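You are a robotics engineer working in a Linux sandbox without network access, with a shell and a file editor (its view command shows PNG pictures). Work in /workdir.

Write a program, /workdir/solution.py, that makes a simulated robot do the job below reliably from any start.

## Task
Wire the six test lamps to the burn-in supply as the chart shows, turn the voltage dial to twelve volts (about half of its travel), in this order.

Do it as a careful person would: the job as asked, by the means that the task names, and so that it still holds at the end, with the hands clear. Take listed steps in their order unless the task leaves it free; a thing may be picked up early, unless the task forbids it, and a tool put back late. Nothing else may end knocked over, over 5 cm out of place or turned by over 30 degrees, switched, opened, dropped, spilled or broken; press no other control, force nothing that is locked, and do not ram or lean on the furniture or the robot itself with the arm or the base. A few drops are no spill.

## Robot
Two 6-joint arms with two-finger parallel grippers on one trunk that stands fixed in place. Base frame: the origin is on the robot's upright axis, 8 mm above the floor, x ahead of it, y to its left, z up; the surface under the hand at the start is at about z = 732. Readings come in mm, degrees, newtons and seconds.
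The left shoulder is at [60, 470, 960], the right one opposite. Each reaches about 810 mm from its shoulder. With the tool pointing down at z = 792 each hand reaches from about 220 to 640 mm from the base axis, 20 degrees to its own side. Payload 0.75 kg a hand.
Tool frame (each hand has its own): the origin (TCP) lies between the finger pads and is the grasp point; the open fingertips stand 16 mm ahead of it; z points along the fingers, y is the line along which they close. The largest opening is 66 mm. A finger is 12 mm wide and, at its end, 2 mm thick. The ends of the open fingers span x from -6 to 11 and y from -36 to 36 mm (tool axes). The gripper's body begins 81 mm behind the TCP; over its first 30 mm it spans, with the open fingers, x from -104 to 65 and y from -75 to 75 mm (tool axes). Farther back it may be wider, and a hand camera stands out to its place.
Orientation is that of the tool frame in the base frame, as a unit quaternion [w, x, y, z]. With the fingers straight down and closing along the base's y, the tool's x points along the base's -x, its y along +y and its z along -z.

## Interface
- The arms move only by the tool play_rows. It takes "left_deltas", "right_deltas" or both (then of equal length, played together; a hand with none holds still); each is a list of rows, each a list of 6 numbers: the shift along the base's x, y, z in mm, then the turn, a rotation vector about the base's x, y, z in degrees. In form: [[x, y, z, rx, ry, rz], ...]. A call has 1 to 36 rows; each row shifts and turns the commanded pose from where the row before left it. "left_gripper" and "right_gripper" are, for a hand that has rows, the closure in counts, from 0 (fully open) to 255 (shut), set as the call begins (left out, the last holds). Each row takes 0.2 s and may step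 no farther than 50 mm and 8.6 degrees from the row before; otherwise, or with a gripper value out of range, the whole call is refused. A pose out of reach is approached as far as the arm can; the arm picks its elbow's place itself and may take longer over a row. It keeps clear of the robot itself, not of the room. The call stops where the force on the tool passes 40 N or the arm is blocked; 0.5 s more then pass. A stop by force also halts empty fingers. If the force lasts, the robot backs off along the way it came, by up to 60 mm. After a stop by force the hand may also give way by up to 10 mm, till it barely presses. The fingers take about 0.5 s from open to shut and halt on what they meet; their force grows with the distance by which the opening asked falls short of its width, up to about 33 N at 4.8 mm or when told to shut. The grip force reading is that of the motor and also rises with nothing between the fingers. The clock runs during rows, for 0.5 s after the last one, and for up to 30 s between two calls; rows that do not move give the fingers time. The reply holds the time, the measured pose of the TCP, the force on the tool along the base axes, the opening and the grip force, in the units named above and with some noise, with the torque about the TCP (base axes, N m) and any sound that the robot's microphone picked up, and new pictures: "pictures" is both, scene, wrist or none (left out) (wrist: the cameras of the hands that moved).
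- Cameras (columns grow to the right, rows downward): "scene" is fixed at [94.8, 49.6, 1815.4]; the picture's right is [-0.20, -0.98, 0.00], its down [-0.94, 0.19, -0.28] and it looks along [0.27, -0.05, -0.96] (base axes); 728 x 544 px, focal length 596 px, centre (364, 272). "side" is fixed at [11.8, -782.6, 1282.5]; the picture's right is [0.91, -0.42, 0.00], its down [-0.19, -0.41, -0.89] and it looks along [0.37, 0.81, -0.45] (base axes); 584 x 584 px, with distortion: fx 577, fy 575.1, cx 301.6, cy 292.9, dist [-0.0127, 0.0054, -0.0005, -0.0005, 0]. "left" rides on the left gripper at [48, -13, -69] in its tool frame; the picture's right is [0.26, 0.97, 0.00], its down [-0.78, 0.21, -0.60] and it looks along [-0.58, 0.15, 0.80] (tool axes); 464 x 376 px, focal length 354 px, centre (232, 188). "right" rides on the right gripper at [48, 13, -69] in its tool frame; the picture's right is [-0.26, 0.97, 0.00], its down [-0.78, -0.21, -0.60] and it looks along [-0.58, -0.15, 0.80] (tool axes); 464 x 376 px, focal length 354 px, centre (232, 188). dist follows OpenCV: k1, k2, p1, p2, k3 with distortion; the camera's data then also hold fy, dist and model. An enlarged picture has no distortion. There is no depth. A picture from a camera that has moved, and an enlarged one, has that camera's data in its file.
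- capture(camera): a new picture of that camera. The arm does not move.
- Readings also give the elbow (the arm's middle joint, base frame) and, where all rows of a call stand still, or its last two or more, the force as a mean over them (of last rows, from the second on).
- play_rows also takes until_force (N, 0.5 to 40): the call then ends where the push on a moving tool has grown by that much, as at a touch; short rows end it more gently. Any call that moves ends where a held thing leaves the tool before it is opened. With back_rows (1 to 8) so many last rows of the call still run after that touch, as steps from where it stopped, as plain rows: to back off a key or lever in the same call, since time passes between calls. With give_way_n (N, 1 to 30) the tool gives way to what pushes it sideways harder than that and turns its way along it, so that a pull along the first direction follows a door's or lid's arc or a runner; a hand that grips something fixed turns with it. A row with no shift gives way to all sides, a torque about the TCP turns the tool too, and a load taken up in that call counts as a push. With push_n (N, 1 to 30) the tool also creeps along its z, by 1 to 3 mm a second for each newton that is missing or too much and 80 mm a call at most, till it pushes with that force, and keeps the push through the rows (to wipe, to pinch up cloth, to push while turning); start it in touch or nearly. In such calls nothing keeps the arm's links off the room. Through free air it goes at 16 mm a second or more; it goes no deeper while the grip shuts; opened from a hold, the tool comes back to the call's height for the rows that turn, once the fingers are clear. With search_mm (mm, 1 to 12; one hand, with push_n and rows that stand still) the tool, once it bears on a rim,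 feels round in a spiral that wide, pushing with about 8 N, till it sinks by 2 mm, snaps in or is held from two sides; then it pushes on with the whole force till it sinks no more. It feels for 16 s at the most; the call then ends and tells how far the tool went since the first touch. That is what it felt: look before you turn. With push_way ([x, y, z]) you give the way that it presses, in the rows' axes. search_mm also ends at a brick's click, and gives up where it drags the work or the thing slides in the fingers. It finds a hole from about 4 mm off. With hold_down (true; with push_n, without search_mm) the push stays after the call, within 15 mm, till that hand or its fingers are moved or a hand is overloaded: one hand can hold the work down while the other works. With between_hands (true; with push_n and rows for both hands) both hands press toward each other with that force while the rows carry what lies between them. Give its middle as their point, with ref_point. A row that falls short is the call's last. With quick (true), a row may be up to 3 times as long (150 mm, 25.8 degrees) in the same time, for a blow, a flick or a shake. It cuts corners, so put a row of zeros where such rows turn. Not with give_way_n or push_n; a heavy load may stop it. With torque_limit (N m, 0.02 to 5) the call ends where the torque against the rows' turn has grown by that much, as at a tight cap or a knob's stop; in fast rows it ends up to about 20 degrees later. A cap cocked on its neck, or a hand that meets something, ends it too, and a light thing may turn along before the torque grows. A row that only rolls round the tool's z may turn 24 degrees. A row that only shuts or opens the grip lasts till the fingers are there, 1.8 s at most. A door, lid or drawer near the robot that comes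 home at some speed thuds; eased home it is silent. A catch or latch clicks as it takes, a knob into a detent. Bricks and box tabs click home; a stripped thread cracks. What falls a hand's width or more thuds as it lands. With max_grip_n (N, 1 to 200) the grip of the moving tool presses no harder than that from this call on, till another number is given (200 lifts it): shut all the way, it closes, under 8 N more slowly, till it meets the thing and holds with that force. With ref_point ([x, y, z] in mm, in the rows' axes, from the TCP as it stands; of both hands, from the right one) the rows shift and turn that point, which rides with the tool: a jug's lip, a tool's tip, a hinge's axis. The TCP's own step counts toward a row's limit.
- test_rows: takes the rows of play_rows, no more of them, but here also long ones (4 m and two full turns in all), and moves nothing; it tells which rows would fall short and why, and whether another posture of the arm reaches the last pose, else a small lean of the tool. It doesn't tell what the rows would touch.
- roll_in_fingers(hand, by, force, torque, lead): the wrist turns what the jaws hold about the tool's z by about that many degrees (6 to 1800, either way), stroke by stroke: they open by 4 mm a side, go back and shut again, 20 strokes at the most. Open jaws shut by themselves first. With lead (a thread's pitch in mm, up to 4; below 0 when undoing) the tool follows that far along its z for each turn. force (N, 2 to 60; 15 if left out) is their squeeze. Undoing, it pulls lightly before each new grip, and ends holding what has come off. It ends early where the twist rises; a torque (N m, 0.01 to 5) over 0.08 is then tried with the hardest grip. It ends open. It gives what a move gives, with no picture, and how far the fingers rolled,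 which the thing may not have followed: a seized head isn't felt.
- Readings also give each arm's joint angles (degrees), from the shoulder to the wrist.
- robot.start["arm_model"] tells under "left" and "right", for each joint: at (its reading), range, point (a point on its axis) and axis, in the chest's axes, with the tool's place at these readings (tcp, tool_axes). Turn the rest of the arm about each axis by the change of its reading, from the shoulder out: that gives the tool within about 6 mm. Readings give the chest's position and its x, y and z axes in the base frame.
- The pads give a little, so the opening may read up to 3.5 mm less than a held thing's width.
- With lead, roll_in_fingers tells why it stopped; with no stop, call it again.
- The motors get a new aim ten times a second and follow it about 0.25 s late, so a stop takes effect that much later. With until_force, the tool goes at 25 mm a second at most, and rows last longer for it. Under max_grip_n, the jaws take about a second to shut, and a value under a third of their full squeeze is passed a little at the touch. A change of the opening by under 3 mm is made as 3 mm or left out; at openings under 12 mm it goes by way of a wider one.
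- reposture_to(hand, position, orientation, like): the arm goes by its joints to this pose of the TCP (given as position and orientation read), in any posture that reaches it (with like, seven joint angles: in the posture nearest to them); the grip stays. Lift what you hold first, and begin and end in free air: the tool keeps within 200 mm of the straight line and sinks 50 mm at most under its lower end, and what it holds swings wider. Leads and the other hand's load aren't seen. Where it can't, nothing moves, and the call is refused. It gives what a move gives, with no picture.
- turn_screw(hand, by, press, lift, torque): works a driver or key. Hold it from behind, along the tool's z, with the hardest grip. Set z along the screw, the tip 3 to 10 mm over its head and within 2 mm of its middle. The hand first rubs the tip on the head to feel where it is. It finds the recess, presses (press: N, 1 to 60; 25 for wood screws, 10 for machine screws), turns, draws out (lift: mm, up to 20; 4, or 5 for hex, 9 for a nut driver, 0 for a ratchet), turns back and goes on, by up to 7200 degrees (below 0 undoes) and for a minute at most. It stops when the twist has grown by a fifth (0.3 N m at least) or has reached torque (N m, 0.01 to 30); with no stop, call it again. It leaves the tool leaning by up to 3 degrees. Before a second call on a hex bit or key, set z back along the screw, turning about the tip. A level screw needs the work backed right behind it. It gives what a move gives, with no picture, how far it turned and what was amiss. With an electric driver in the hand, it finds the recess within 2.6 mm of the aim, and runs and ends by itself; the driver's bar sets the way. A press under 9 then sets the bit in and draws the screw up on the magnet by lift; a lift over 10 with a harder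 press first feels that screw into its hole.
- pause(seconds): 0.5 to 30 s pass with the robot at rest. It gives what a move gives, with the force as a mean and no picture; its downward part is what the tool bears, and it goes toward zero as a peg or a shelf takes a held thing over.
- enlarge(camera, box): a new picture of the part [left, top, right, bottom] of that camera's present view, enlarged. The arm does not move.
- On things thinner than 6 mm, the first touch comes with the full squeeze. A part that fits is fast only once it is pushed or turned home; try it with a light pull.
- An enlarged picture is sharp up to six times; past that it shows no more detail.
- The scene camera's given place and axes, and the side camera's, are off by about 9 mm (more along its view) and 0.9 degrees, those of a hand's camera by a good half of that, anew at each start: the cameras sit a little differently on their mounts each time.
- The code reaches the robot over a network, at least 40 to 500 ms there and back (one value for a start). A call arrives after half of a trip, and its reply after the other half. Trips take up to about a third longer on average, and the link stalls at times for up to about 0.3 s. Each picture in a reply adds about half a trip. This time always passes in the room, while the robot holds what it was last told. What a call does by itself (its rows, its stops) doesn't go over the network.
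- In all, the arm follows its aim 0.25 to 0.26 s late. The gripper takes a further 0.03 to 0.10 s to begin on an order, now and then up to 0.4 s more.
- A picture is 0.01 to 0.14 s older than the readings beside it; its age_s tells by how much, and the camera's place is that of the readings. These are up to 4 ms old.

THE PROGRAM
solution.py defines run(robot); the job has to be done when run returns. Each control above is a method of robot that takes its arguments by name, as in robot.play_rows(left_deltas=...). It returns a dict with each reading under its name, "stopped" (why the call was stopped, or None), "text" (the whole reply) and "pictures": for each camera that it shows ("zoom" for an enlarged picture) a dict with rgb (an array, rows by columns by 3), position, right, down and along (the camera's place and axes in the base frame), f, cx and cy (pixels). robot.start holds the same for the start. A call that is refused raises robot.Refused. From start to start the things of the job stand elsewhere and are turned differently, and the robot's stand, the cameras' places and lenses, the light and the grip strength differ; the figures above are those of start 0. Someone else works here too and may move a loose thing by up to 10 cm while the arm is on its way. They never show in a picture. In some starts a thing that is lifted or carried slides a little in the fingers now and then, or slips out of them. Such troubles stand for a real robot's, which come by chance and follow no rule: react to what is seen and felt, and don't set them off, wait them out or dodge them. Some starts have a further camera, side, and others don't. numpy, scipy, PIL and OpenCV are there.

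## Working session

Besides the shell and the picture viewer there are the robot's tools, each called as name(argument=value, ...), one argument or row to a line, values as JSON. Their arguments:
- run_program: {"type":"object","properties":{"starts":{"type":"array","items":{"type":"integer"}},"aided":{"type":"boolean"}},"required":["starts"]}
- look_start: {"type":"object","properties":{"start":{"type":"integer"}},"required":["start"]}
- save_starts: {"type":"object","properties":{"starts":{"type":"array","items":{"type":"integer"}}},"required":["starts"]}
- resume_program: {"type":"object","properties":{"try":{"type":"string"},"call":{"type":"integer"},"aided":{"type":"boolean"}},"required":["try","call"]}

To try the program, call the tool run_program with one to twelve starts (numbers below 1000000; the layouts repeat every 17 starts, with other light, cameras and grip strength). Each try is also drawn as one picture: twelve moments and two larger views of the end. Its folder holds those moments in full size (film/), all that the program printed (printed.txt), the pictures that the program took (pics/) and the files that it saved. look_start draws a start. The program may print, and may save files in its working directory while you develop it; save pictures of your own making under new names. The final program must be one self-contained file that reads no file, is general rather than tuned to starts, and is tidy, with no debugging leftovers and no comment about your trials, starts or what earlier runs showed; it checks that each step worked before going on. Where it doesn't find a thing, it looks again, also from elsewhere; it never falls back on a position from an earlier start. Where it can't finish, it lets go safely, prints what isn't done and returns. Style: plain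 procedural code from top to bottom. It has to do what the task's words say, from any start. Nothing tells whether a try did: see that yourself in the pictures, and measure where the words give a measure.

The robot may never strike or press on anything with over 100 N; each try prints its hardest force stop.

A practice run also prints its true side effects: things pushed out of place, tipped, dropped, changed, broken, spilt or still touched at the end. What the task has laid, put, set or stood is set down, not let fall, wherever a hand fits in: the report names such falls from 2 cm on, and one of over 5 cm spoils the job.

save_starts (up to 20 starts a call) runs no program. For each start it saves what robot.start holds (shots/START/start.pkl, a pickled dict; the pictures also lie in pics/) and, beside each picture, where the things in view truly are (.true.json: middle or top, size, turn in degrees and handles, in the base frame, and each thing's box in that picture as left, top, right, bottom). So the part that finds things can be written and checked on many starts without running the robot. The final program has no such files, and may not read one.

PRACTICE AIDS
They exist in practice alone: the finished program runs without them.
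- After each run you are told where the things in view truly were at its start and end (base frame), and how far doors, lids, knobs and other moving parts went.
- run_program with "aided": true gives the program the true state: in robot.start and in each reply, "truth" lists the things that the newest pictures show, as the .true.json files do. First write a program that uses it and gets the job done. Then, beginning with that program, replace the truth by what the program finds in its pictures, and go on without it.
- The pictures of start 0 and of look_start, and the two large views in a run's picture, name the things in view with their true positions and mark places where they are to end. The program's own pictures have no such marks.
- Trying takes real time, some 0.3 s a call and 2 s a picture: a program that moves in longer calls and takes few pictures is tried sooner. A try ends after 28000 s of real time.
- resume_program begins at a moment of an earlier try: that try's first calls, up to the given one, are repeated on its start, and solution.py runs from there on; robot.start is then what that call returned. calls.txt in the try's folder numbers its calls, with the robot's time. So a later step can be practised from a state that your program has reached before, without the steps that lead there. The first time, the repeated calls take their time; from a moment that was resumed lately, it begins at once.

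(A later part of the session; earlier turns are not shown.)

```bash
cd /workdir && cat src/a_base.py src/b_arm.py
```

```text
"""Wires the six test lamps to the burn-in supply, then sets its dial to twelve volts.

Lengths are in mm and poses are 4x4 matrices. Places are in the bench frame unless said
otherwise: its origin lies on the bench under the middle of the supply's front face, x points
into that face, y to the left and z up. A plug's own frame has its origin in the middle of its
body and x along its pin.
"""
from collections import Counter
from types import SimpleNamespace

import cv2
import numpy as np
from numpy.linalg import inv, norm
from scipy.optimize import least_squares, linear_sum_assignment
from scipy.sparse import diags
from scipy.sparse.csgraph import dijkstra
from scipy.spatial.transform import Rotation
import sys; sys.path.insert(0, '/workdir'); from hooks import *  #DEV

X, Y, Z = np.eye(3)

COLOURS = ("red", "yellow", "green", "blue", "white", "black")
HOLDERS, OUTPUTS = "ABCDEF", "123456"

# The rig: the supply and the lamp holders are screwed down in one row.
SOCKET_Y = {"A": 390., "B": 295., "C": 200., "D": -200., "E": -295., "F": -390.,
            "1": 105., "2": 63., "3": 21., "4": -21., "5": -63., "6": -105.}
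SOCKET_Z, SOCKET_RADIUS = 45., 3.3
FACE_FOOT, BAND_FOOT, BAND_TOP, BOX_TOP = 5.1, 58.1, 85.45, 87.
FACES = [(0., 138.4)] + [(SOCKET_Y[name], 31.4) for name in HOLDERS]
BENCH_FRONT, BENCH_SIDE, WALL, USUAL_HEIGHT = -245., 645., 675., 738.

# A plug, measured from the middle of its body.
PLUG_HALF = np.array([14., 6.5, 6.5])
PIN_END = 24.
# A lead that lies stretched out, from the middle of one plug to the middle of the other.
LEAD_LENGTH = 495.
# A pin that has got this far past the front of a box is in the bore of its socket.
BORE_DEPTH = 4.

# The tool's frame is taken between the ends of the fingers; this is their place from the TCP.
FINGERTIPS = np.array([3.5, 0., 16.5])
STILL = [0.] * 6


# ---------------------------------------------------------------- geometry

def unit(vectors):
    return vectors / np.maximum(norm(vectors, axis=-1, keepdims=True), 1e-9)


def grid(*axes):
    """Every combination of the axes' values, one to a row."""
    return np.stack(np.meshgrid(*axes, indexing="ij"), -1).reshape(-1, len(axes)).astype(float)


def spin(axis, angle):
    """Rotation matrices about the coordinate axis with this index."""
    i, j = (axis + 1) % 3, (axis + 2) % 3
    matrix = np.zeros(np.shape(angle) + (3, 3))
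    matrix[..., axis, axis] = 1
    matrix[..., i, i] = matrix[..., j, j] = np.cos(angle)
    matrix[..., j, i], matrix[..., i, j] = np.sin(angle), -np.sin(angle)
    return matrix


def turn(vector):
    return Rotation.from_rotvec(vector).as_matrix()


def turn_between(first, second):
    """The rotation vector that takes the first pose's axes to the second's."""
    return Rotation.from_matrix(second[..., :3, :3] @ first[..., :3, :3].swapaxes(-1, -2)).as_rotvec()


def frame(position=(0, 0, 0), rotation=np.eye(3)):
    pose = np.zeros(np.broadcast_shapes(np.shape(position)[:-1], np.shape(rotation)[:-2]) + (4, 4))
    pose[..., :3, :3], pose[..., :3, 3], pose[..., 3, 3] = rotation, position, 1
    return pose


def place(pose):
    return pose[..., :3, 3]


def shifted(pose, shift):
    return frame(shift) @ pose


def transform(pose, points):
    return np.asarray(points, float) @ pose[..., :3, :3].swapaxes(-1, -2) + pose[..., None, :3, 3]


def difference(first, second):
    """Shift and rotation vector from the first pose to the second."""
    return np.concatenate([place(second) - place(first), turn_between(first, second)], -1)


def heading(pose):
    return np.arctan2(pose[..., 1, 0], pose[..., 0, 0])


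def attitude(yaw, tilt, roll=0.):
    """Tool axes: fingers down, tilted forward, rolled sideways, then turned (degrees)."""
    return spin(2, np.radians(yaw)) @ spin(0, np.radians(roll)) @ spin(1, np.radians(180 - tilt))


# ---------------------------------------------------------------- pictures

def reported_pose(picture):
    axes = np.transpose([picture["right"], picture["down"], picture["along"]])
    return frame(picture["position"], Rotation.from_matrix(axes).as_matrix())


def make_view(picture, pose):
    """A picture with its camera's pose; `clear` marks the pixels that the robot does not cover."""
    rgb = np.ascontiguousarray(picture["rgb"], np.uint8)
    return SimpleNamespace(rgb=rgb, pose=pose, focal=picture["f"], clear=np.ones(rgb.shape[:2], np.float32),
                           centre=np.array([picture["cx"], picture["cy"]]) - .5)


def reposed(view, pose):
    return SimpleNamespace(**{**vars(view), "pose": pose})


def project(view, points):
    local = (np.asarray(points, float) - place(view.pose)) @ view.pose[:3, :3]
    return local[..., :2] / np.maximum(local[..., 2:], 1.) * view.focal + view.centre


def sample(image, pixels):
    """The image's values at these pixels; zero outside it."""
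    count = pixels.size // 2
    table = np.zeros((count // 1024 + 1, 1024, 2), np.float32)
    table.reshape(-1, 2)[:count] = pixels.reshape(-1, 2)
    values = cv2.remap(image, table, None, cv2.INTER_LINEAR, borderMode=cv2.BORDER_CONSTANT)
    return values.reshape((-1,) + image.shape[2:])[:count].reshape(pixels.shape[:-1] + image.shape[2:])


def hide(view, points):
    """Marks what a convex thing with these corners covers."""
    cv2.fillConvexPoly(view.clear, cv2.convexHull(project(view, points).astype(np.int32)), 0)


def blurred(image, sigma):
    return cv2.GaussianBlur(image.astype(np.float32), (0, 0), sigma)


def ramp(values, zero, one):
    return np.clip((values - zero) / (one - zero), 0, 1)


def enlarge(job, camera, view, points):
    """An enlarged view of these points, from a camera that has not moved since it took the view."""
    pixels, size = project(view, points), np.array(view.rgb.shape[1::-1])
    low = np.clip(pixels.min(0), 0, size - 40)
    high = np.clip(pixels.max(0), low + 40, size)
    reply = job.robot.enlarge(camera=camera, box=[int(edge) for edge in (*low, *high)])
    return make_view(reply["pictures"]["zoom"], view.pose)


# ---------------------------------------------------------------- arms

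# How far each joint's aim has to lead it before friction lets it go.
DEAD_BAND = np.radians([.15, 1.05, .33, .1, .15, .15])
# Give of each joint under load, in radians for a N mm.
GIVE = np.radians(1e-3) / np.array([2.4, 7.7, 6.1, 3., 4.2, 2.])
# Spread of an arm's unknowns: joint offsets, sag of four joints, shift and turn of its camera.
ERROR_SPREAD = np.array([.02] * 3 + [.06] * 3 + [.03] * 4 + [6.] * 3 + [.01] * 3)


def read_pose(reply, name):
    w, x, y, z = reply[name + "_orientation"]
    return frame(reply[name + "_position"], Rotation.from_quat([x, y, z, w]).as_matrix())


def make_arm(start, name, side):
    model = start["arm_model"][name]
    chain = np.array([model["point"][1], model["point"][3], model["point"][5], model["tcp"]])
    tool = read_pose(start, name) @ frame(FINGERTIPS)
    arm = SimpleNamespace(name=name, side=side, shoulder=chain[0] + start["chest position"],
                          links=norm(np.diff(chain, axis=0), axis=1), lead=np.zeros(6),
                          error=np.zeros(len(ERROR_SPREAD)), sightings=[], finger_fit=None,
                          mount=inv(tool) @ reported_pose(start["pictures"][name]))
    read_arm(arm, start)
    return arm


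def read_arm(arm, reply):
    arm.joints = inverse_kinematics(arm, read_pose(reply, arm.name))
    arm.width = reply[arm.name + "_width"]
    arm.force = np.array(reply.get(arm.name + "_mean force", reply[arm.name + "_wrist_force"]))


def kinematics(arm, joints):
    """The TCP's pose in the base frame."""
    waist, shoulder, elbow, roll, pitch, twist = np.moveaxis(joints, -1, 0)
    upper = spin(2, waist) @ spin(1, shoulder)
    fore = upper @ spin(1, elbow)
    hand = fore @ spin(2, roll) @ spin(1, pitch) @ spin(2, twist)
    reach = sum(length * link[..., 2] for length, link in zip(arm.links, (upper, fore, hand)))
    return frame(arm.shoulder + reach, hand)


def inverse_kinematics(arm, pose):
    """The joints for a pose in the base frame; the elbow is straight if it is out of reach."""
    upper, fore, hand = arm.links
    x, y, z = np.moveaxis(place(pose) - hand * pose[..., :3, 2] - arm.shoulder, -1, 0)
    waist = np.arctan2(y, x)
    elbow = np.arccos(np.clip((x * x + y * y + z * z - upper ** 2 - fore ** 2) / (2 * upper * fore), -1, 1))
    shoulder = np.arctan2(np.hypot(x, y), z) - np.arctan2(fore * np.sin(elbow), upper + fore * np.cos(elbow))
    wrist = spin(1, -shoulder - elbow) @ spin(2, -waist) @ pose[..., :3, :3]
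    return np.stack([waist, shoulder, elbow, np.arctan2(wrist[..., 1, 2], wrist[..., 0, 2]),
                     np.arccos(np.clip(wrist[..., 2, 2], -1, 1)),
                     np.arctan2(wrist[..., 2, 1], -wrist[..., 2, 0])], -1)


def joint_errors(arm, joints):
    """How far the joints truly stand from their readings: an offset, and sag under the arm's weight."""
    nudged = joints[..., None, :] + np.eye(6) * 1e-4
    lever = (kinematics(arm, nudged)[..., 2, 3] - kinematics(arm, joints)[..., None, 2, 3]) / 1e-4
    return arm.error[:6] + np.r_[0, arm.error[6:10], 0] * lever / 500


def bench_pose(job):
    return frame(job.bench[:3], spin(2, job.bench[3]))


def tool_pose(job, arm, joints=None):
    """Where the tool truly is at these readings, or at the present ones."""
    joints = arm.joints if joints is None else joints
    return inv(bench_pose(job)) @ kinematics(arm, joints + joint_errors(arm, joints)) @ frame(FINGERTIPS)


def joints_for(job, arm, pose):
    """The readings at which the tool truly has this pose."""
    true = inverse_kinematics(arm, bench_pose(job) @ pose @ frame(-FINGERTIPS))
    return true - joint_errors(arm, true - joint_errors(arm, true))


def comfort(joints):
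    """Degrees left before a joint's end, a straight elbow or a straight wrist."""
    low, high = [-160, -80, 20, -160, 14, -168], [160, 78, 160, 160, 120, 168]
    return np.minimum(np.degrees(joints) - low, high - np.degrees(joints)).min(-1)


def camera_mount(arm):
    return frame(place(arm.mount) + arm.error[10:13], turn(arm.error[13:]) @ arm.mount[:3, :3])


def closure(opening):
    """The gripper's counts for an opening."""
    return int(np.clip(round(255 * (1 - opening / 66)), 0, 255))


def route(arm, start, end, step):
    """Joints along a straight line of the tool, with the wrist turning evenly and swinging round the shoulder."""
    first, last = kinematics(arm, start), kinematics(arm, end)
    count = int(max(norm(place(last) - place(first)) / step, norm(turn_between(first, last)) / .11,
                    np.abs(end - start).max() / .16)) + 1
    poses = kinematics(arm, np.linspace(start, end, count + 1))
    poses[:, :3, 3] = np.linspace(place(first), place(last), count + 1)
    outward = (place(poses) - arm.links[2] * poses[:, :3, 2] - arm.shoulder) * [1, 1, 0]
    radii = norm(outward, axis=1, keepdims=True)
    poses = shifted(poses, unit(outward) * np.maximum(min(radii[0, 0], radii[-1, 0], 300) - radii, 0))
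    return list(inverse_kinematics(arm, poses[1:]))


def rows_between(arm, first, second, least=1):
    row = difference(kinematics(arm, first), kinematics(arm, second))
    row[3:] = np.degrees(row[3:])
    parts = max(least, int(max(norm(row[:3]) / 48, norm(row[3:]) / 8.3)) + 1)
    return [(row / parts).tolist()] * parts


def rows_along(arm, path):
    """Rows that take the joints along the path, each joint led by its dead band; and the last lead."""
    rows, joints, lead = [], arm.joints, arm.lead
    for following in path:
        aim = joints + lead
        change = following - joints
        turning = (np.abs(change) > 4e-4) & (np.sign(change) * lead < DEAD_BAND - .002)
        joints, lead = following, np.where(turning, np.sign(change) * DEAD_BAND, lead)
        rows += rows_between(arm, aim, joints + lead)
    return rows, lead


def remaining_lead(arm, path, lead):
    """The lead after a path: a joint that has followed its aim has stopped near the edge of its dead band."""
    lag = path[-1] + lead - arm.joints
    moved = np.maximum(np.abs(arm.joints - path[0]), np.ptp(path, axis=0) - .03)
    slid = ramp(moved, .001, .003) * ramp(moved, -.03, .015)
    return np.clip(lag + slid * (lead - lag), -DEAD_BAND - .001, DEAD_BAND + .001)


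def send(job, rows, **options):
    """Plays rows, given by the arms' names, and takes the readings; tells why it stopped, if it did."""
    job.reply = job.robot.play_rows(**{name + "_deltas": deltas for name, deltas in rows.items()}, **options)
    job.sounds += job.reply.get("heard") or ""
    for arm in job.arms:
        read_arm(arm, job.reply)
    return job.reply["stopped"]


def play(job, paths, **options):
    """Plays joint paths, given as (arm, path) pairs, together; tells why it stopped, if it did."""
    plans = [(arm, [arm.joints, *path], *rows_along(arm, path)) for arm, path in paths]
    count = max(len(rows) for _, _, rows, _ in plans) + 2
    for first in range(0, count, 36):
        part = {arm.name: (rows + [STILL] * count)[first:min(first + 36, count)] for arm, _, rows, _ in plans}
        stopped = send(job, part, **options)
        if stopped:
            break
    for arm, path, _, lead in plans:
        arm.lead = np.zeros(6) if stopped else remaining_lead(arm, path, lead)
    return stopped


def nudge(job, arm, *changes):
    """Shifts the joints' aim by each change in turn, whether or not they follow; tells why it stopped, if it did."""
    aims = np.cumsum([arm.joints + arm.lead, *changes], 0)
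    rows = [row for first, second in zip(aims, aims[1:]) for row in rows_between(arm, first, second)]
    stopped = send(job, {arm.name: rows + [STILL]})
    arm.lead = np.zeros(6) if stopped else aims[-1] - arm.joints
    return stopped


def set_opening(job, arm, opening):
    send(job, {arm.name: [STILL] * 4}, **{arm.name + "_gripper": closure(opening)})


def path_through(job, arm, poses, step=40.):
    path = [arm.joints]
    for pose in poses:
        path += route(arm, path[-1], joints_for(job, arm, pose), step)
    return path[1:]


def move(job, arm, *poses, step=40., opening=None, **options):
    """Takes the tool through these poses."""
    if opening is not None:
        options[arm.name + "_gripper"] = closure(opening)
    return play(job, [(arm, path_through(job, arm, poses, step))], **options)


def jacobian(job, arm, offset):
    """How a frame that rides with the tool shifts and turns with each joint."""
    nudged = tool_pose(job, arm, arm.joints + np.eye(6) * 1e-4)
    return difference(tool_pose(job, arm) @ offset, nudged @ offset).T / 1e-4


def joint_steps(slopes, wishes, shoulder=True):
    """Joint changes for small shifts and turns, shifts first; without the stiff shoulder they are finer."""
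    weights = np.array([1, 1, 1, 25, 25, 25])
    return (wishes * weights) @ np.linalg.pinv(weights[:, None] * slopes * [1, shoulder, 1, 1, 1, 1]).T


def settle(job, arm, target, offset=np.eye(4), tolerance=.6, tries=3):
    """Corrects what friction has left, for a frame that rides with the tool; the shoulder rests if it can."""
    for _ in range(tries):
        miss = difference(tool_pose(job, arm) @ offset, target)
        slopes = jacobian(job, arm, offset)
        change = joint_steps(slopes, miss, abs(joint_steps(slopes, miss)[1]) > .01)
        if norm(miss[:3]) < tolerance or np.abs(change).max() > .3 or play(job, [(arm, [arm.joints + change])]):
            return
```

```bash
cd /workdir && cat src/c_rig.py src/d_plug.py
```

```text
# ---------------------------------------------------------------- fitting edges

# How far all edges of one kind may seem shifted together, as the light plays on their rounding.
EDGE_DOUBT = {"socket": .3, "band foot": .1, "band top": .4, "face foot": .8, "face side": .8,
              "band side": .6, "top": .6, "finger": .02}


def edge(point, tangent, bright, kind):
    """A bit of an edge: where it is, how it runs, its brighter side, and its kind's number."""
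    return [*point, *tangent, *bright, list(EDGE_DOUBT).index(kind)]


def rig_edges(eye):
    """The edges of the rig that show well from this place."""
    edges = []
    foot = FACE_FOOT - ramp(np.arctan2(eye[2] - SOCKET_Z, -eye[0]), .6, .2)
    for middle, half in FACES:
        facing = unit(np.array([0, middle, SOCKET_Z]) - eye)[0] > .12
        for y in middle + np.linspace(3 - half, half - 3, int(half / 2.5)):
            if eye[2] > (115 if facing else 500):
                edges.append(edge((0, y, BAND_TOP), Y, Z + X, "band top"))
            if facing:
                edges += [edge((0, y, BAND_FOOT), Y, -Z, "band foot"), edge((0, y, foot), Y, Z, "face foot")]
        for side in (-1, 1) if facing else ():
            y = middle + side * half
            outward = side * unit(np.array([0, y, SOCKET_Z]) - eye)[1]
            if outward > .05:
                edges += [edge((0, y, z), Z, -side * Y, "face side") for z in range(9, 55, 5)]
            elif outward < -.1:
                edges += [edge((0, y, z), Z, side * Y, "band side") for z in range(61, 84, 3)]
    for y in SOCKET_Y.values():
        centre = np.array([0, y, SOCKET_Z])
        if unit(centre - eye)[0] > .12:
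            for axes in spin(0, np.arange(12) * np.pi / 6):
                edges.append(edge(centre + SOCKET_RADIUS * axes[1], axes[2], axes[1], "socket"))
    if eye[2] > 500:
        edges += [edge((99.5, y, BOX_TOP - .5), Y, -X, "top") for y in range(-130, 131, 8)]
        edges += [edge((x, middle + side * 32.5, BOX_TOP - .5), X, -side * Y, "top")
                  for middle, _ in FACES[1:] for x in (4, 7, 10, 56, 59, 62) for side in (-1, 1)]
    if eye[2] > 160:
        edges += [edge((x, side * 139.5, BOX_TOP - .5), X, -side * Y, "top")
                  for x in range(6, 95, 4) for side in (-1, 1) if eye[2] > 500 or side * eye[1] < 130]
    return np.array(edges).reshape(-1, 10)


def finger_outline(side, opening):
    """A finger as its own camera sees it: the tip's far and near corner, and the edges that leave them."""
    return (np.array([-5.1, side * opening / 2, 0]), np.array([-.39, side * .11, -1]),
            np.array([5.1, side * (opening / 2 + 1.5), 0]), np.array([.19, side * .46, -1]))


def finger_edges(opening):
    edges = []
    for side in (-1, 1):
        far, far_way, near, near_way = finger_outline(side, opening)
        edges += [edge(far + along * X, X, -side * Y, "finger") for along in np.linspace(1.5, 8.5, 10)]
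        for along in np.linspace(2, 22, 14):
            edges.append(edge(far + along * far_way, far_way, -side * Y, "finger"))
            edges.append(edge(near + along * near_way, near_way, X, "finger"))
    return np.array(edges)


def find_edges(view, image, edges, reach):
    """Looks across each edge for the step in brightness, within this many mm.

    Gives the edges found, their offsets in pixels, and how these grow as the edges shift.
    """
    pixels = project(view, edges[:, :3])
    local = transform(inv(view.pose), edges[:, :3])
    shown = (local[:, 2] > 30) & (sample(view.clear, pixels) > .99)
    edges, pixels, local = edges[shown], pixels[shown], local[shown]
    across = unit(project(view, edges[:, :3] + .1 * edges[:, 3:6]) - pixels)[:, ::-1] * [-1, 1]
    brightward = project(view, edges[:, :3] + .1 * edges[:, 6:9]) - pixels
    across *= np.sign((brightward * across).sum(1, keepdims=True))
    slopes = np.c_[across, -(across * local[:, :2]).sum(1) / local[:, 2]] @ view.pose[:3, :3].T
    slopes *= view.focal / local[:, 2:]
    scale = norm(slopes, axis=1, keepdims=True)
    span = np.maximum(reach * scale, 2.)
    share = np.linspace(-1, 1, int(min(4 * span.max(initial=4), 160)) | 1)
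    steps = share * span
    line = pixels[:, None] + steps[..., None] * across[:, None]
    bright, dark = sample(image, line + across[:, None]), sample(image, line - across[:, None])
    rise = (bright - dark) * (sample(view.clear, line - 2 * across[:, None]) > .99)
    best = (rise / (bright + dark + 40) * (1 - .4 * share ** 2)).argmax(1, keepdims=True)
    weights = np.maximum(rise - .5 * np.take_along_axis(rise, best, 1), 0)
    weights *= np.abs(steps - np.take_along_axis(steps, best, 1)) < 3.5
    offsets = (weights * steps).sum(1) / (weights.sum(1) + 1e-6)
    found, margin = pixels + offsets[:, None] * across, np.clip(1.2 * scale, 2, 6) * across
    bright, dark = sample(image, found + margin), sample(image, found - margin)
    good = (bright > 1.35 * dark + 6) & (bright > 35) & (np.abs(share[best[:, 0]]) < 1)
    return edges[good], offsets[good], slopes[good]


def fit_camera(views, edges, pivot, spread, reaches, channel=0):
    """Moves the camera of these views till the edges lie on their pictures.

    `spread` is how far it may be off, in mm at the pivot and in radians. The result has the pose,
    its covariance as a shift and turn about the pivot, and how many edges agree with it.
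    """
    images = [blurred(view.rgb[..., channel], .8) for view in views]
    doubts = np.array(list(EDGE_DOUBT.values()))
    prior = np.diag(np.r_[np.repeat(spread, 3), doubts] ** -2.)
    pose, total = views[0].pose, np.zeros(len(prior))
    for reach in reaches:
        parts = [find_edges(reposed(view, pose), image, edges, reach) for view, image in zip(views, images)]
        found, offsets, slopes = map(np.concatenate, zip(*parts))
        kinds = np.eye(len(doubts))[found[:, 9].astype(int)] * norm(slopes, axis=1, keepdims=True)
        design = np.c_[-slopes, np.cross(slopes, found[:, :3] - pivot), kinds]
        noise = np.hypot(.3, kinds @ (.08 + .4 * doubts))
        change = np.zeros(len(prior))
        for softness in (6 * reach, 3 * reach, 1.5 * reach, 2.5):
            weights = .25 / (noise * (1 + ((offsets - design @ change) / (noise * softness)) ** 2)) ** 2
            normal = design.T @ (design * weights[:, None]) + prior
            change = np.linalg.solve(normal, design.T @ (weights * offsets) - prior @ total)
        pose = frame(pivot + change[:3], turn(change[3:6])) @ frame(-pivot) @ pose
        pivot = pivot + change[:3]
        total[:6] += change[:6]
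    return SimpleNamespace(pose=pose, pivot=pivot, covariance=inv(normal)[:6, :6], found=len(found),
                           bias=np.where(kinds.any(0), change[6:], np.nan),  #DEV
                           agreeing=int((np.abs(offsets - design @ change) < 2.5 * noise).sum()))


def is_sound(fit):
    return fit.agreeing > max(50, .65 * fit.found)


# ---------------------------------------------------------------- finding the rig

def find_supply(view):
    """The supply's white top with its red switch, in a view in the base frame: score, x, y and turn."""
    xs, ys = np.arange(250, 850, 2.), np.arange(-350, 350, 2.)
    points = grid(xs, ys, [USUAL_HEIGHT + BOX_TOP]).reshape(len(xs), -1, 3)
    plan = sample(view.rgb, project(view, points)).astype(np.float32)
    white = ramp(plan.min(2) / (np.percentile(plan.min(2), 97) + 1), .55, .8)
    red = ramp((plan[..., 0] - plan[..., 1:].max(2)) / (plan[..., 0] + 10), .1, .3)
    patch = grid(range(-70, 71, 2), range(-160, 161, 2), [0]).reshape(71, 161, 3)
    matches = []
    for yaw in np.radians(np.arange(-15, 15.1, 1.5)):
        local = (patch @ spin(2, yaw))[..., :2]
        off_top = (np.abs(local) - [50, 140]).max(2)
        off_switch = (np.abs(local - [-3, 8]) - [10, 7]).max(2)
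        score = sum(weight * cv2.filter2D(image, -1, area / area.sum()) for weight, image, area in (
            (1, white, off_top < 0), (-1, white, np.abs(off_top - 6) < 6),
            (.3, red, off_switch < 0), (-.9, red, np.abs(off_switch - 12) < 8)))
        i, j = np.unravel_index(score.argmax(), score.shape)
        matches.append((score[i, j], xs[i] - 50 * np.cos(yaw), ys[j] - 50 * np.sin(yaw), yaw))
    return max(matches)


def likely_turns(view, count=6):
    """Poses of a hand camera, turned by up to 12 degrees, in which its picture looks most like the rig."""
    rgb = blurred(view.rgb, 1.5)
    light = np.log(rgb[..., 0] + 15)
    mat = ramp(rgb[..., 0] / (rgb[..., 1] + 1), .7, .45) * ramp(rgb[..., 1], 25, 50)
    turns = grid(np.linspace(-.21, .21, 31), np.linspace(-.21, .21, 31), np.linspace(-.18, .18, 7))
    poses = view.pose @ frame(rotation=turn(turns))
    ys = np.concatenate([middle + np.arange(10 - half, half - 5, 14) for middle, half in FACES])

    def along_row(image, x, z, places=ys):
        local = transform(inv(poses), grid([x], places, [z]))
        return sample(image, project(reposed(view, frame()), local))

    band_top, band_foot = along_row(light, 0, 79), along_row(light, 0, 65)
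    top = ramp(along_row(light, 8, 91) - band_top, 0, .6) * (band_top > 2.5)
    face = ramp(along_row(light, 0, 51) - band_foot, 0, .4) * (band_foot > 2.5) * (1 - along_row(mat, 0, 51))
    foot = along_row(mat, -6, -2) * (1 - along_row(mat, 0, 13)) * ramp(along_row(light, 0, 13), 3.9, 4.2)
    score = (top * face + face * foot + top * face * foot + .3 * (top + face + foot)).sum(1)
    gaps = np.outer([-1, 1], [153, 247, 342, 435]).ravel()
    score *= 1 + 1.5 * along_row(mat, 0, 7, gaps).sum(1) / (score.max() + 1e-6)
    best = []
    for _ in range(count):
        best.append(score.argmax())
        score[norm((turns - turns[best[-1]])[:, :2], axis=1) < .035] = -1
    return poses[best]


def hide_fingers(arm, view):
    """Marks an arm's fingers in a view of its own camera."""
    for side in (-1, 1):
        far, far_way, near, near_way = finger_outline(side, arm.width - 1.5)
        hide(reposed(view, camera_mount(arm)), [far, far + 12 * X, far + 70 * far_way, near + 2 * X + 70 * near_way,
                                                far + 70 * far_way + side * 70 * Y])
    return view


def hand_view(job, arm):
    picture = job.robot.capture(camera=arm.name)["pictures"][arm.name]
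    return hide_fingers(arm, make_view(picture, tool_pose(job, arm) @ camera_mount(arm)))


def sighting(fit, joints, slack):
    """A camera fit as an observation for the calibration; `slack` is what the model cannot explain."""
    anchor = inv(fit.pose) @ frame(fit.pivot)
    weights = inv(np.linalg.cholesky(fit.covariance + np.diag(np.repeat(slack, 3) ** 2)))
    return joints, anchor, frame(fit.pivot), weights


def calibrate(job):
    """Finds the bench's pose and the arms' errors that explain all that the hand cameras have seen."""
    seen = [[np.array(column) for column in zip(*arm.sightings)] for arm in job.arms]

    def misfit(unknowns):
        job.bench = job.rough_bench + unknowns[:4] * [20, 20, 12, .03]
        misses = [unknowns]
        for arm, scaled, columns in zip(job.arms, unknowns[4:].reshape(2, -1), seen):
            arm.error = scaled * ERROR_SPREAD
            if arm.finger_fit:
                _, anchor, measured, weights = arm.finger_fit
                misses.append(weights @ difference(camera_mount(arm) @ anchor, measured))
            if columns:
                joints, anchor, measured, weights = columns
                miss = difference(tool_pose(job, arm, joints) @ camera_mount(arm) @ anchor, measured)
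                misses.append((weights @ miss[..., None]).ravel())
        return np.concatenate(misses)

    job.unknowns = least_squares(misfit, job.unknowns, loss="soft_l1", f_scale=2, max_nfev=25, ftol=1e-4).x
    misfit(job.unknowns)


# ---------------------------------------------------------------- seeing plugs

TONES = {"red": (3, -3, 0), "yellow": (2, 2, -4), "green": (0, 5, -5), "blue": (0, -5, 5),
         "white": (3, 0, 0), "black": (0, -2.5, 0)}


def likeness(view, colour):
    """For each pixel, from 0 to 1, how much it looks like a lead of this colour on the teal mat."""
    rgb = blurred(view.rgb, .8)
    mat = (rgb[..., 0] < .55 * rgb[..., 1]) & (np.abs(rgb[..., 2] / (rgb[..., 1] + 1) - 1.1) < .25)
    if mat.mean() > .05:
        rgb[..., 2] *= 1.1 / np.median(rgb[mat][:, 2] / rgb[mat][:, 1])
    red, green, blue = np.moveaxis(rgb / (rgb.max(2, keepdims=True) + 8), 2, 0)
    if colour == "red":
        return ramp(red - np.maximum(1.2 * green, blue), 0, .3)
    if colour == "yellow":
        return ramp(np.minimum(red, green) - blue, .05, .25)
    if colour == "green":
        return ramp(green - np.maximum(1.3 * red, blue), .03, .22)
    if colour == "blue":
        return ramp(blue - np.maximum(red, green), .17, .32)
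    mat_light = cv2.blur(rgb[..., 1] * mat, (151, 151)) + .01 * np.median(rgb[..., 1]) + .01
    light = rgb[..., 1] * (cv2.blur(mat.astype(np.float32), (151, 151)) + .01) / mat_light
    neutral = ramp(np.abs(blue - 1.03 * green), .28, .16) * ramp(red - green, .25, .15)
    if colour == "white":
        return neutral * ramp(red, .4, .65) * ramp(light, .85, 1.1)
    return neutral * np.maximum(ramp(red, .35, .6) * ramp(light, 1.05, .85), ramp(light, .5, .3))


def on_mat(view):
    """Marks the pixels that show the mat, or something narrow that lies on it."""
    red, green, _ = np.moveaxis(blurred(view.rgb, 1.5), 2, 0)
    size = int(45 * view.focal * -view.pose[2, 2] / view.pose[2, 3]) | 1
    mat = cv2.morphologyEx(np.uint8((red < .72 * green) & (green > 30)), cv2.MORPH_OPEN, np.ones((3, 3)))
    return cv2.morphologyEx(mat, cv2.MORPH_CLOSE, np.ones((size, size)))


def tone(view, colour):
    """An image in which a plug of this colour stands higher than the mat, the rig and the room."""
    return np.log(blurred(view.rgb, .8) + 25) @ np.float32(TONES[colour])


def plug_look(view, colour):
    return view, np.dstack([2 * likeness(view, colour), tone(view, colour)])


def shown_share(view, plug):
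    return sample(view.clear, project(view, transform(plug, grid([-26, -14, 0, 14], [-8, 8], [3])))).mean()


def plug_outline(eye):
    """Points of a plug's silhouette from this place in its frame, with their outward directions."""
    rounding = 2.5
    corners = grid(*[(-half, half) for half in PLUG_HALF - rounding])
    sideways = unit(np.cross(eye, X))
    axes = np.array([sideways, np.cross(unit(eye), sideways), -unit(eye)])

    def flat(points):
        local = (points - eye) @ axes.T
        return (local[:, :2] / local[:, 2:] * norm(eye)).astype(np.float32)

    hull = corners[cv2.convexHull(flat(corners), returnPoints=False)[:, 0]]
    points, ways = [], []
    for start, end in zip(hull, np.roll(hull, -1, 0)):
        way = unit(np.cross(end - start, start - eye))
        way *= np.sign(way @ start)
        count = 9 if start[0] != end[0] else 5
        points += list(np.linspace(start, end, count) + rounding * way)
        ways += [way] * count
    points, ways = np.array(points), np.array(ways)
    stubs = flat(grid([-30, -26, -22, -18, 17, 20, 23], [0], [0]))
    free = norm(flat(points + ways)[:, None] - stubs, axis=2).min(1) > 4.2
    points, ways = list(points[free]), list(ways[free])
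    for x, side in grid([-17, -19, -21, -23], [-1, 1]):
        point = x * X + side * sideways * np.interp(x, [-24, -14], [3.1, 4.6])
        if cv2.pointPolygonTest(flat(hull), flat(point[None])[0].tolist(), True) < -rounding - 1:
            points.append(point)
            ways.append(side * sideways)
    return np.array(points), np.array(ways)


def outline_match(view, image, poses):
    """For each pose, how well the image falls off across the plug's silhouette (1 at best)."""
    points, ways = plug_outline(place(inv(poses[0]) @ view.pose))
    shown = sample(view.clear, project(view, transform(poses[0], points + ways))) > .99
    offsets = np.array([-1, 1])[:, None] * [.3, .8, 2.]
    probes = points[shown] + offsets[..., None, None] * ways[shown]
    local = transform(inv(view.pose) @ poses, probes.reshape(-1, 3))
    values = sample(image, local[..., :2] * (view.focal / local[..., 2:]) + view.centre)
    values = values.reshape(len(poses), 2, -1)
    channels = np.atleast_3d(image).shape[2]
    return np.tanh(values[:, 0] - values[:, 1]).clip(-.3).sum(1) / (3 * channels * max(shown.sum(), 12))


def fit_plug(looks, guess, spread, rounds=12):
    """The plug's pose that best fits these (view, image) pairs, and its match in each.

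    `spread` is how far the guess may be off along and about the plug's own axes.
    """
    draws = np.random.default_rng(0).standard_normal((rounds, 500, 6))
    draws[:, 0] = 0
    mean, shape = np.zeros(6), np.eye(6)
    for draw in draws:
        trials = mean + draw @ shape.T
        poses = guess @ frame((trials * spread)[:, :3], turn((trials * spread)[:, 3:]))
        matches = np.array([outline_match(view, image, poses) for view, image in looks])
        best = trials[np.argsort(.006 * (trials ** 2).sum(1) - matches.sum(0))[:30]]
        mean, shape = best.mean(0), np.linalg.cholesky(np.cov(best.T) + .15 * shape @ shape.T)
    return poses[0], matches[:, 0]


def plug_template(yaw):
    """Weights for a plan at 2 mm a pixel that favour a plug with this heading."""
    along, across, _ = (grid(range(-34, 35, 2), range(-34, 35, 2), [0]) @ spin(2, yaw)).T.reshape(3, 35, 35)
    off_body = np.maximum(np.abs(along) - 13, np.abs(across) - 5.5)
    off_boot = np.maximum(np.abs(along + 23) - 9, np.abs(across) - 1.8)
    around = (off_body > 4) & (off_body < 9) & (off_boot > 3)
    pin = (np.abs(along - 25) < 7) & (np.abs(across) < 3)
    return sum(weight * area / area.sum()
               for weight, area in ((1, off_body < 0), (.2, off_boot < 0), (-1, around), (-.2, pin)))


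def spot_plugs(view, image):
    """Plugs that lie on the bench, as (match, pose), from a view and its likeness to their colour."""
    xs, ys = np.arange(-320, 60, 2.), np.arange(-710, 710, 2.)
    plan = sample(image * view.clear, project(view, grid(xs, ys, [8]).reshape(len(xs), -1, 3)))
    plan[xs > -3] = 0
    solid = cv2.blur(plan, (5, 5)) - cv2.blur(plan, (25, 25))
    solid *= (xs[:, None] > BENCH_FRONT - 3) & (np.abs(ys) < BENCH_SIDE - 6)
    yaws = np.radians(np.arange(0, 360, 10))
    templates, plugs = [plug_template(yaw) for yaw in yaws], []
    for _ in range(6):
        row, column = np.unravel_index(solid.argmax(), solid.shape)
        if solid[row, column] < .5:
            break
        window = plan[row - 30:row + 31, column - 30:column + 31]
        scores = np.array([cv2.filter2D(window, -1, template)[20:41, 20:41] for template in templates])
        k, i, j = np.unravel_index(scores.argmax(), scores.shape)
        x, y = xs[row + i - 10], ys[column + j - 10]
        solid[row - 8:row + 9, column - 8:column + 9] = 0
        if scores[k, i, j] > .5:
            solid[np.hypot(xs[:, None] - x, ys - y) < 20] = 0
            guess = frame((x, y, PLUG_HALF[2]), spin(2, yaws[k]))
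            pose, match = fit_plug([(view, 2 * image)], guess, [2, 1.5, 0, 0, 0, .1], rounds=5)
            plugs.append(((match[0] + scores[k, i, j]) / 2 - .2 * ramp(shown_share(view, pose), 1, .75), pose))
    return plugs
```

```bash
cd /workdir && cat src/e_start.py src/e_zchart.py src/h_dial.py src/z_run.py
```

```text
# ---------------------------------------------------------------- getting to know the place

def make_job(robot):
    """All that the program learns. `bench` is the bench frame's place and turn, at first a mere guess."""
    arms = [make_arm(robot.start, "left", 1), make_arm(robot.start, "right", -1)]
    return SimpleNamespace(robot=robot, reply=robot.start, arms=arms, sounds="", scene_pose=None, rough_bench=None,
                           bench=np.array([500, 0, USUAL_HEIGHT, 0]), unknowns=np.zeros(4 + 2 * len(ERROR_SPREAD)),
                           chart={}, wired={}, ends=[], cover={}, phantoms={colour: [] for colour in COLOURS},
                           draws=Counter(), setbacks=Counter(), misses=Counter())


def park(job, arms):
    """Lifts these arms and folds them back, out of the scene camera's way."""
    for step in (45, 25, 15):
        paths = []
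        for arm in arms:
            rest = inverse_kinematics(arm, frame((30, arm.side * 170, 1060), attitude(-90 * arm.side, 0)))
            lifted = kinematics(arm, arm.joints)
            lifted[2, 3] = max(lifted[2, 3], job.bench[2] + 130)
            path = route(arm, arm.joints, inverse_kinematics(arm, lifted), step)
            paths.append((arm, path + route(arm, path[-1], rest, step)))
        if not play(job, paths):
            return


def scene_view(job):
    park(job, job.arms)
    picture = job.robot.capture(camera="scene")["pictures"]["scene"]
    reported = inv(bench_pose(job)) @ reported_pose(picture)
    return make_view(picture, reported if job.scene_pose is None else job.scene_pose)


def hand_views(job, x, y, z, yaw, tilt):
    """Views of the hand cameras, with the left hand in this pose and the right one in its mirror image."""
    poses = [frame((x, arm.side * y, z), attitude(arm.side * yaw, tilt)) for arm in job.arms]
    play(job, [(arm, path_through(job, arm, [pose])) for arm, pose in zip(job.arms, poses)],
         left_gripper=0, right_gripper=0)
    return [hand_view(job, arm) for arm in job.arms]


def fit_scene(job):
    """Finds the scene camera's true pose from the edges of the rig; tells whether they fit."""
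    view = scene_view(job)
    parts = [enlarge(job, "scene", view, grid([-20, 120], [y - 165, y + 165], [0, 90])) for y in (290, 0, -290)]
    edges, fits = rig_edges(place(view.pose)), []
    for offset in grid([0, -18, 18], [0, -18, 18], [0]):
        for chosen in (edges, edges[edges[:, 2] >= BAND_TOP]):
            rough = fit_camera([reposed(part, shifted(view.pose, offset)) for part in parts], chosen,
                               np.array([50, 0, BOX_TOP]), (15, .012), (10, 7, 5, 3))
            fits += [fit_camera([reposed(part, shifted(rough.pose, shift * X)) for part in parts], edges,
                                rough.pivot, (15, .008), (2, 2, 2)) for shift in (-4, 0, 4)]
    fit = max(fits, key=lambda fit: fit.agreeing * ramp((view.pose @ inv(fit.pose))[2, 2], .995, .999))
    note('scene', fit.agreeing, fit.found, np.degrees(np.arccos((view.pose @ inv(fit.pose))[2, 2])))  #DEV
    if is_sound(fit) and fit.agreeing > 150:
        job.scene_pose = fit.pose
    return job.scene_pose is not None


def track_rig(views, pivot):
    return fit_camera(views, rig_edges(place(views[0].pose)), pivot, (8, .03), (6, 4, 3, 2, 1.5, 1.5))


def search_rig(view, pivot):
    """Fits a hand camera to the rig when its pose may be far off."""
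    edges = rig_edges(place(view.pose))
    fits = [fit_camera([reposed(view, pose)], edges, pivot, (15, .06), (12, 10, 8, 5, 3, 2, 1.5))
            for pose in (view.pose, *likely_turns(view))]
    best = max(fits, key=lambda fit: fit.agreeing * (1.15 if fit is fits[0] else 1))
    return track_rig([reposed(view, best.pose)], best.pivot)


def calibrate_arms(job):
    """Shows the rig to both hand cameras from several sides."""
    views = {arm.name: [] for arm in job.arms}
    for x, y, z, yaw, tilt in ((-170, 130, 185, -15, 15), (-140, 220, 140, 0, 10), (-110, 350, 80, -45, 20),
                               (-60, 260, 60, 0, 12), (-100, 200, 70, 45, 25), (-90, 120, 60, -10, 35)):
        paths = []
        for arm in job.arms:
            poses = frame((x, arm.side * y + job.bench[1] * -.5, z),
                          attitude(arm.side * yaw, tilt - np.array([0, 8, 16, 24])))
            pose = poses[np.minimum(comfort(joints_for(job, arm, poses)), 5).argmax()]
            paths.append((arm, path_through(job, arm, [pose])))
        play(job, paths)
        for arm in job.arms:
            view = hand_view(job, arm)
            fit = search_rig(view, place(tool_pose(job, arm)))
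            views[arm.name].append(view)
            note('cal', arm.name, fit.agreeing, fit.found, difference(view.pose, fit.pose) * D6)  #DEV
            if is_sound(fit):
                arm.sightings.append(sighting(fit, arm.joints, (.4, .002)))
        calibrate(job)
    for arm in job.arms:
        own = reposed(views[arm.name][0], arm.mount)
        own.rgb, own.clear = np.max([view.rgb for view in views[arm.name]], 0), np.ones_like(own.clear)
        fit = fit_camera([own], finger_edges(arm.width), np.zeros(3), (6, .01), (12, 10, 7, 4, 2, 1, 1), 1)
        note('fingers', fit.agreeing, difference(camera_mount(arm), fit.pose) * D6)  #DEV
        if is_sound(fit):
            arm.finger_fit = sighting(fit, None, (.15, .008))
    calibrate(job)
    note('bench', job.bench * [1, 1, 1, 57.3], [arm.error[:6] * 57.3 for arm in job.arms])  #DEV
    return all(len(arm.sightings) >= 4 for arm in job.arms)



def guess_bench(job, views):
    """Puts the bench frame where these views show the supply; tells whether they do."""
    score, x, y, yaw = max(find_supply(reposed(view, bench_pose(job) @ view.pose)) for view in views)
    note('supply', score, x, y, yaw)  #DEV
    if score > .55:
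        job.bench = job.rough_bench = np.array([x, y, USUAL_HEIGHT, yaw])
    return score > .55


def locate_rig(job):
    """Finds the rig, with the hand cameras if the scene camera fails, and calibrates cameras and arms on it."""
    first_guess = job.bench
    if guess_bench(job, [scene_view(job)]) and fit_scene(job) and calibrate_arms(job):
        return True
    job.bench = first_guess
    return guess_bench(job, hand_views(job, -200, 170, 390, -30, -10)) and calibrate_arms(job) and fit_scene(job)


# ---------------------------------------------------------------- the wiring chart

# The chart leans back behind the supply. Each row has a holder's letter, a lead's colour and a socket's number.
CHART_LEAN, CHART_ROWS, CHART_COLUMN = np.radians(30), 35.4 * np.arange(2.5, -3, -1), 151.
# The printed colours, as shares of the paper's white.
INKS = {"red": (.88, .26, .26), "yellow": (1.05, .88, .25), "green": (.28, .75, .38), "blue": (.22, .42, .88),
        "white": (1.05, 1.05, 1.1), "black": (.2, .22, .25)}
# The chart's letters and numbers, at 2.5 mm a dot.
TYPEFACE = """
...oo... oooooo.. ..oooo.. oooooo.. .oooooo. .oooooo. ...oo... ..oooo.. ..oooo.. ....oo.. .oooooo. ...ooo..
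..oooo.. ooooooo. .oooooo. ooooooo. .oooooo. .oooooo. .oooo... .oooooo. .oooooo. ...ooo.. .ooooo.. ..ooooo.
..oooo.. oo...oo. ooo...oo oo...ooo .oo..... .oo..... .o.oo... .oo..oo. .oo..oo. ...ooo.. .oo..... .oo.....
.oo..oo. ooooooo. oo...... oo....oo .oo..... .oo..... ...oo... ....ooo. ....ooo. ..oooo.. .ooooo.. .ooooo..
.oo..oo. ooooooo. oo...... oo....oo .oooooo. .oooooo. ...oo... ...ooo.. ...ooo.. .oo.oo.. .oooooo. .oooooo.
.oooooo. oo...ooo oo...... oo....oo .oo..... .oooooo. ...oo... ..ooo... ....ooo. .oo.oo.. .....oo. .oo..oo.
.oooooo. oo....oo ooo...oo oo...ooo .oo..... .oo..... ...oo... .ooo.... .o...oo. .ooooooo .....oo. .oo..oo.
oo....oo oooooooo .ooooooo ooooooo. .oooooo. .oo..... .oooooo. .oooooo. .oooooo. ....oo.. .oooooo. .oooooo.
oo....oo ooooooo. ..oooo.. oooooo.. .oooooo. .oo..... .oooooo. .oooooo. ..oooo.. ....oo.. ..oooo.. ..oooo..
"""


def chart_pose(view):
    """The pose of the chart in which its tiles are darkest against its paper."""
    image = np.log(blurred(view.rgb.min(2), 1.) + 20)
    gaps = CHART_ROWS[1:] - np.diff(CHART_ROWS) / 2
    tiles = grid([0], np.outer([-1, 1], [CHART_COLUMN - 15, CHART_COLUMN + 15]).ravel(), CHART_ROWS)
    pairs = [(tiles, tiles * [1, 0, 1] + 183 * np.sign(tiles) * Y), (tiles[5::6], tiles[5::6] - 27 * Z),
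             (tiles[::6], tiles[::6] + 23 * Z)]
    across = [-CHART_COLUMN - 15, -100, -60, 60, 100, CHART_COLUMN + 15]
    pairs += [(grid([0], across, rows), grid([0], across, gaps)) for rows in (CHART_ROWS[1:], CHART_ROWS[:-1])]
    trials = grid(range(190, 351, 8), range(-220, 221, 8), [123], range(-24, 25, 4))
    for step in (2.5, 1.5, .8, 0):
        poses = frame(trials[:, :3], spin(2, np.radians(trials[:, 3])) @ spin(1, CHART_LEAN))
        dark, light = (sample(image, project(view, transform(poses, np.vstack(points)))) for points in zip(*pairs))
        best = (np.clip(light - dark, -.8, .8) * (dark * light > 0)).sum(1).argmax()
        trials = trials[best] + step * grid(*[range(-4, 5)] * 4) * [1, 1, 1, .4]
    return poses[best]


def glyph_scores(patch, glyphs):
    """How well each of these characters matches the light one in a patch of two pixels to the mm."""
    dots = np.array([list(word) for word in TYPEFACE.split()]).reshape(9, 12, 8) == "o"
    templates = [np.kron(np.pad(dots[:, (HOLDERS + OUTPUTS).index(glyph)], 1), np.ones((5, 5))) for glyph in glyphs]
    return [cv2.matchTemplate(blurred(patch, 1), blurred(template, 2), cv2.TM_CCOEFF_NORMED).max()
            for template in templates]


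def chart_scores(view):
    """For the three columns of the chart, how well each row matches each holder, colour and socket."""
    pose = chart_pose(view)

    def printed(image, ys, zs):
        points = grid(zs, ys, [0])[:, ::-1].reshape(len(zs), len(ys), 3)[::-1, ::-1]
        return sample(image, project(view, transform(pose, points)))

    scores = []
    for z in CHART_ROWS:
        left, right = (printed(view.rgb[..., 1], y + np.arange(-20, 20, .5), z + np.arange(-19, 19, .5))
                       for y in (CHART_COLUMN, -CHART_COLUMN))
        bar, paper = printed(view.rgb, np.r_[-120:-50, 50:120], [z - 17.7, z]).astype(float)
        misses = norm(bar / (paper + 1) - np.array([INKS[colour] for colour in COLOURS])[:, None], axis=2)
        misses += printed(view.clear, np.r_[-120:-50, 50:120], [z - 17.7, z]).min(0) < 1
        scores.append([glyph_scores(left, HOLDERS), 1 - np.percentile(misses, 35, 1), glyph_scores(right, OUTPUTS)])
    note('chart', pp(pose)[:4])  #DEV
    return np.swapaxes(scores, 0, 1)


def read_chart(job):
    """Reads which holder and which socket each lead belongs to, from as many sides as it takes."""
    scores = np.zeros((3, 6, 6))
    for lookout in ((-110, 150, 330, -30, 15), (-110, 150, 330, -10, 15), (-60, 170, 300, -45, 15),
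                    (-60, 230, 330, -30, 10)):
        scores = np.max([scores, *map(chart_scores, hand_views(job, *lookout))], 0)
        choices = np.array([linear_sum_assignment(-column)[1] for column in scores])
        sure = (scores.argmax(2) == choices) & (scores.max(2) > .82)
        if sure.sum(1).min() >= 5:
            job.chart = {COLOURS[colour]: HOLDERS[holder] + OUTPUTS[output] for holder, colour, output in choices.T}
            note('read', job.chart, sure.sum(1))  #DEV
            return True
    return False


# ---------------------------------------------------------------- the dial

# The middle of the top of the dial's bar. Its white stripe points along x at twelve volts.
DIAL = np.array([31.6, -87., 108.])
DIAL_OPENING, DIAL_TOLERANCE = 28., 3.5


def pointer_angle(view):
    """Degrees by which the dial's stripe points left of twelve volts, or None if it does not show."""
    image = blurred(view.rgb[..., 1], .8)

    def brightness(trials, along, across):
        poses = frame(DIAL + trials * [1, 1, 0], spin(2, np.radians(trials[:, 2])))
        return sample(image, project(view, transform(poses, grid(along, across, [0])))).mean(1)

    stripe, best = np.arange(3.5, 14, .75), np.zeros(3)
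    for shifts, angles, tail in ((np.arange(-7, 7.1, .7), np.arange(-75, 76, 5), .5),
                                 (np.arange(-3, 3.1, .2), np.arange(-15, 15.1, .5), 0)):
        trials = best + grid(shifts, shifts, angles)
        scores = brightness(trials, stripe, [-1, 1]) - brightness(trials, stripe, [-2.2, 2.2])
        best = trials[(scores - tail * brightness(trials, range(-13, 2, 2), [-3, 0, 3])).argmax()]
    note('dial', best, scores.max())  #DEV
    return best[2] if scores.max() > 25 else None


def plan_twist(job, angle):
    """The easiest way to turn the dial from this angle to twelve volts: its cost, the arm and the tool's poses.

    The fingers may tilt along the bar as they turn it, to keep within reach and clear of the lamps.
    """
    tilts = np.arange(0, 61, 3)
    bars = frame(DIAL - 6 * Z, spin(2, np.radians(np.linspace(angle, 0, int(abs(angle) / 8) + 2))))
    plans = []
    for arm in job.arms:
        for roll in range(-30, 31, 10):
            poses = bars[:, None] @ frame(rotation=spin(0, np.radians(roll))) @ grip_pose(tilts, 2.)
            costs = strain(job, arm, poses, DIAL_OPENING) + .1 * tilts + .2 * abs(roll)
            plans.append((costs.min(1).max(), arm, poses[np.arange(len(bars)), costs.argmin(1)]))
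    return min(plans, key=lambda plan: plan[0])


def twist_dial(job, arm, poses):
    """Takes the dial by its bar and turns it along these poses."""
    above = shifted(poses[0], 42 * Z)
    if not move(job, arm, shifted(above, 25 * Z - 70 * X), above, opening=DIAL_OPENING):
        move(job, arm, shifted(poses[0], 16 * Z), step=8)
        move(job, arm, poses[0], step=6)
        settle(job, arm, poses[0], tolerance=2, tries=2)
        set_opening(job, arm, 0)
        note('  bar', arm.width, difference(poses[0], tool_pose(job, arm)) * D6)  #DEV
        if 7 < arm.width < 16 and not move(job, arm, *poses[1:]):
            settle(job, arm, poses[-1], tolerance=2, tries=1)
        note('  turned', arm.width, difference(poses[-1], tool_pose(job, arm)) * D6, arm.force, job.sounds)  #DEV
        nudge(job, arm, -arm.lead)
        set_opening(job, arm, DIAL_OPENING)
    move(job, arm, shifted(tool_pose(job, arm), 50 * Z), shifted(tool_pose(job, arm), 60 * Z - 90 * X), step=20)


def set_dial(job):
    """Turns the dial till the scene camera shows it at twelve volts; tells whether it does."""
    for turns_left in range(6, -1, -1):
        angle = pointer_angle(enlarge(job, "scene", scene_view(job), DIAL + grid([-45, 45], [-45, 45], [0])))
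        if angle is not None and abs(angle) < DIAL_TOLERANCE:
            return True
        if angle is not None and turns_left:
            cost, arm, poses = plan_twist(job, angle)
            if np.isfinite(cost):
                twist_dial(job, arm, poses)
    return False


# ---------------------------------------------------------------- the job

def run(robot):
    robot = Counted(robot)  #DEV
    job = make_job(robot)
    steps = [(locate_rig, "finding the supply"), (read_chart, "reading the chart"),
             (wire_lamps, "wiring the lamps"), (set_dial, "setting the dial to twelve volts")]
    try:
        while steps and steps[0][0](job):
            steps.pop(0)
    except robot.Refused as refusal:
        print("A move was refused:", refusal)
        for arm in job.arms:
            let_go(job, arm)
    park(job, job.arms)
    print(''.join(job.wired), sum(job.setbacks.values()), job.sounds.replace('snap', ''))  #DEV
    if steps:
        print("Not done:", ", ".join(words for _, words in steps))
        print("Sockets without their plug:", " ".join(name for name in SOCKET_Y if name not in job.wired) or "none")
    else:
        print("The six lamps are wired as the chart shows, and the dial stands at twelve volts.")
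```

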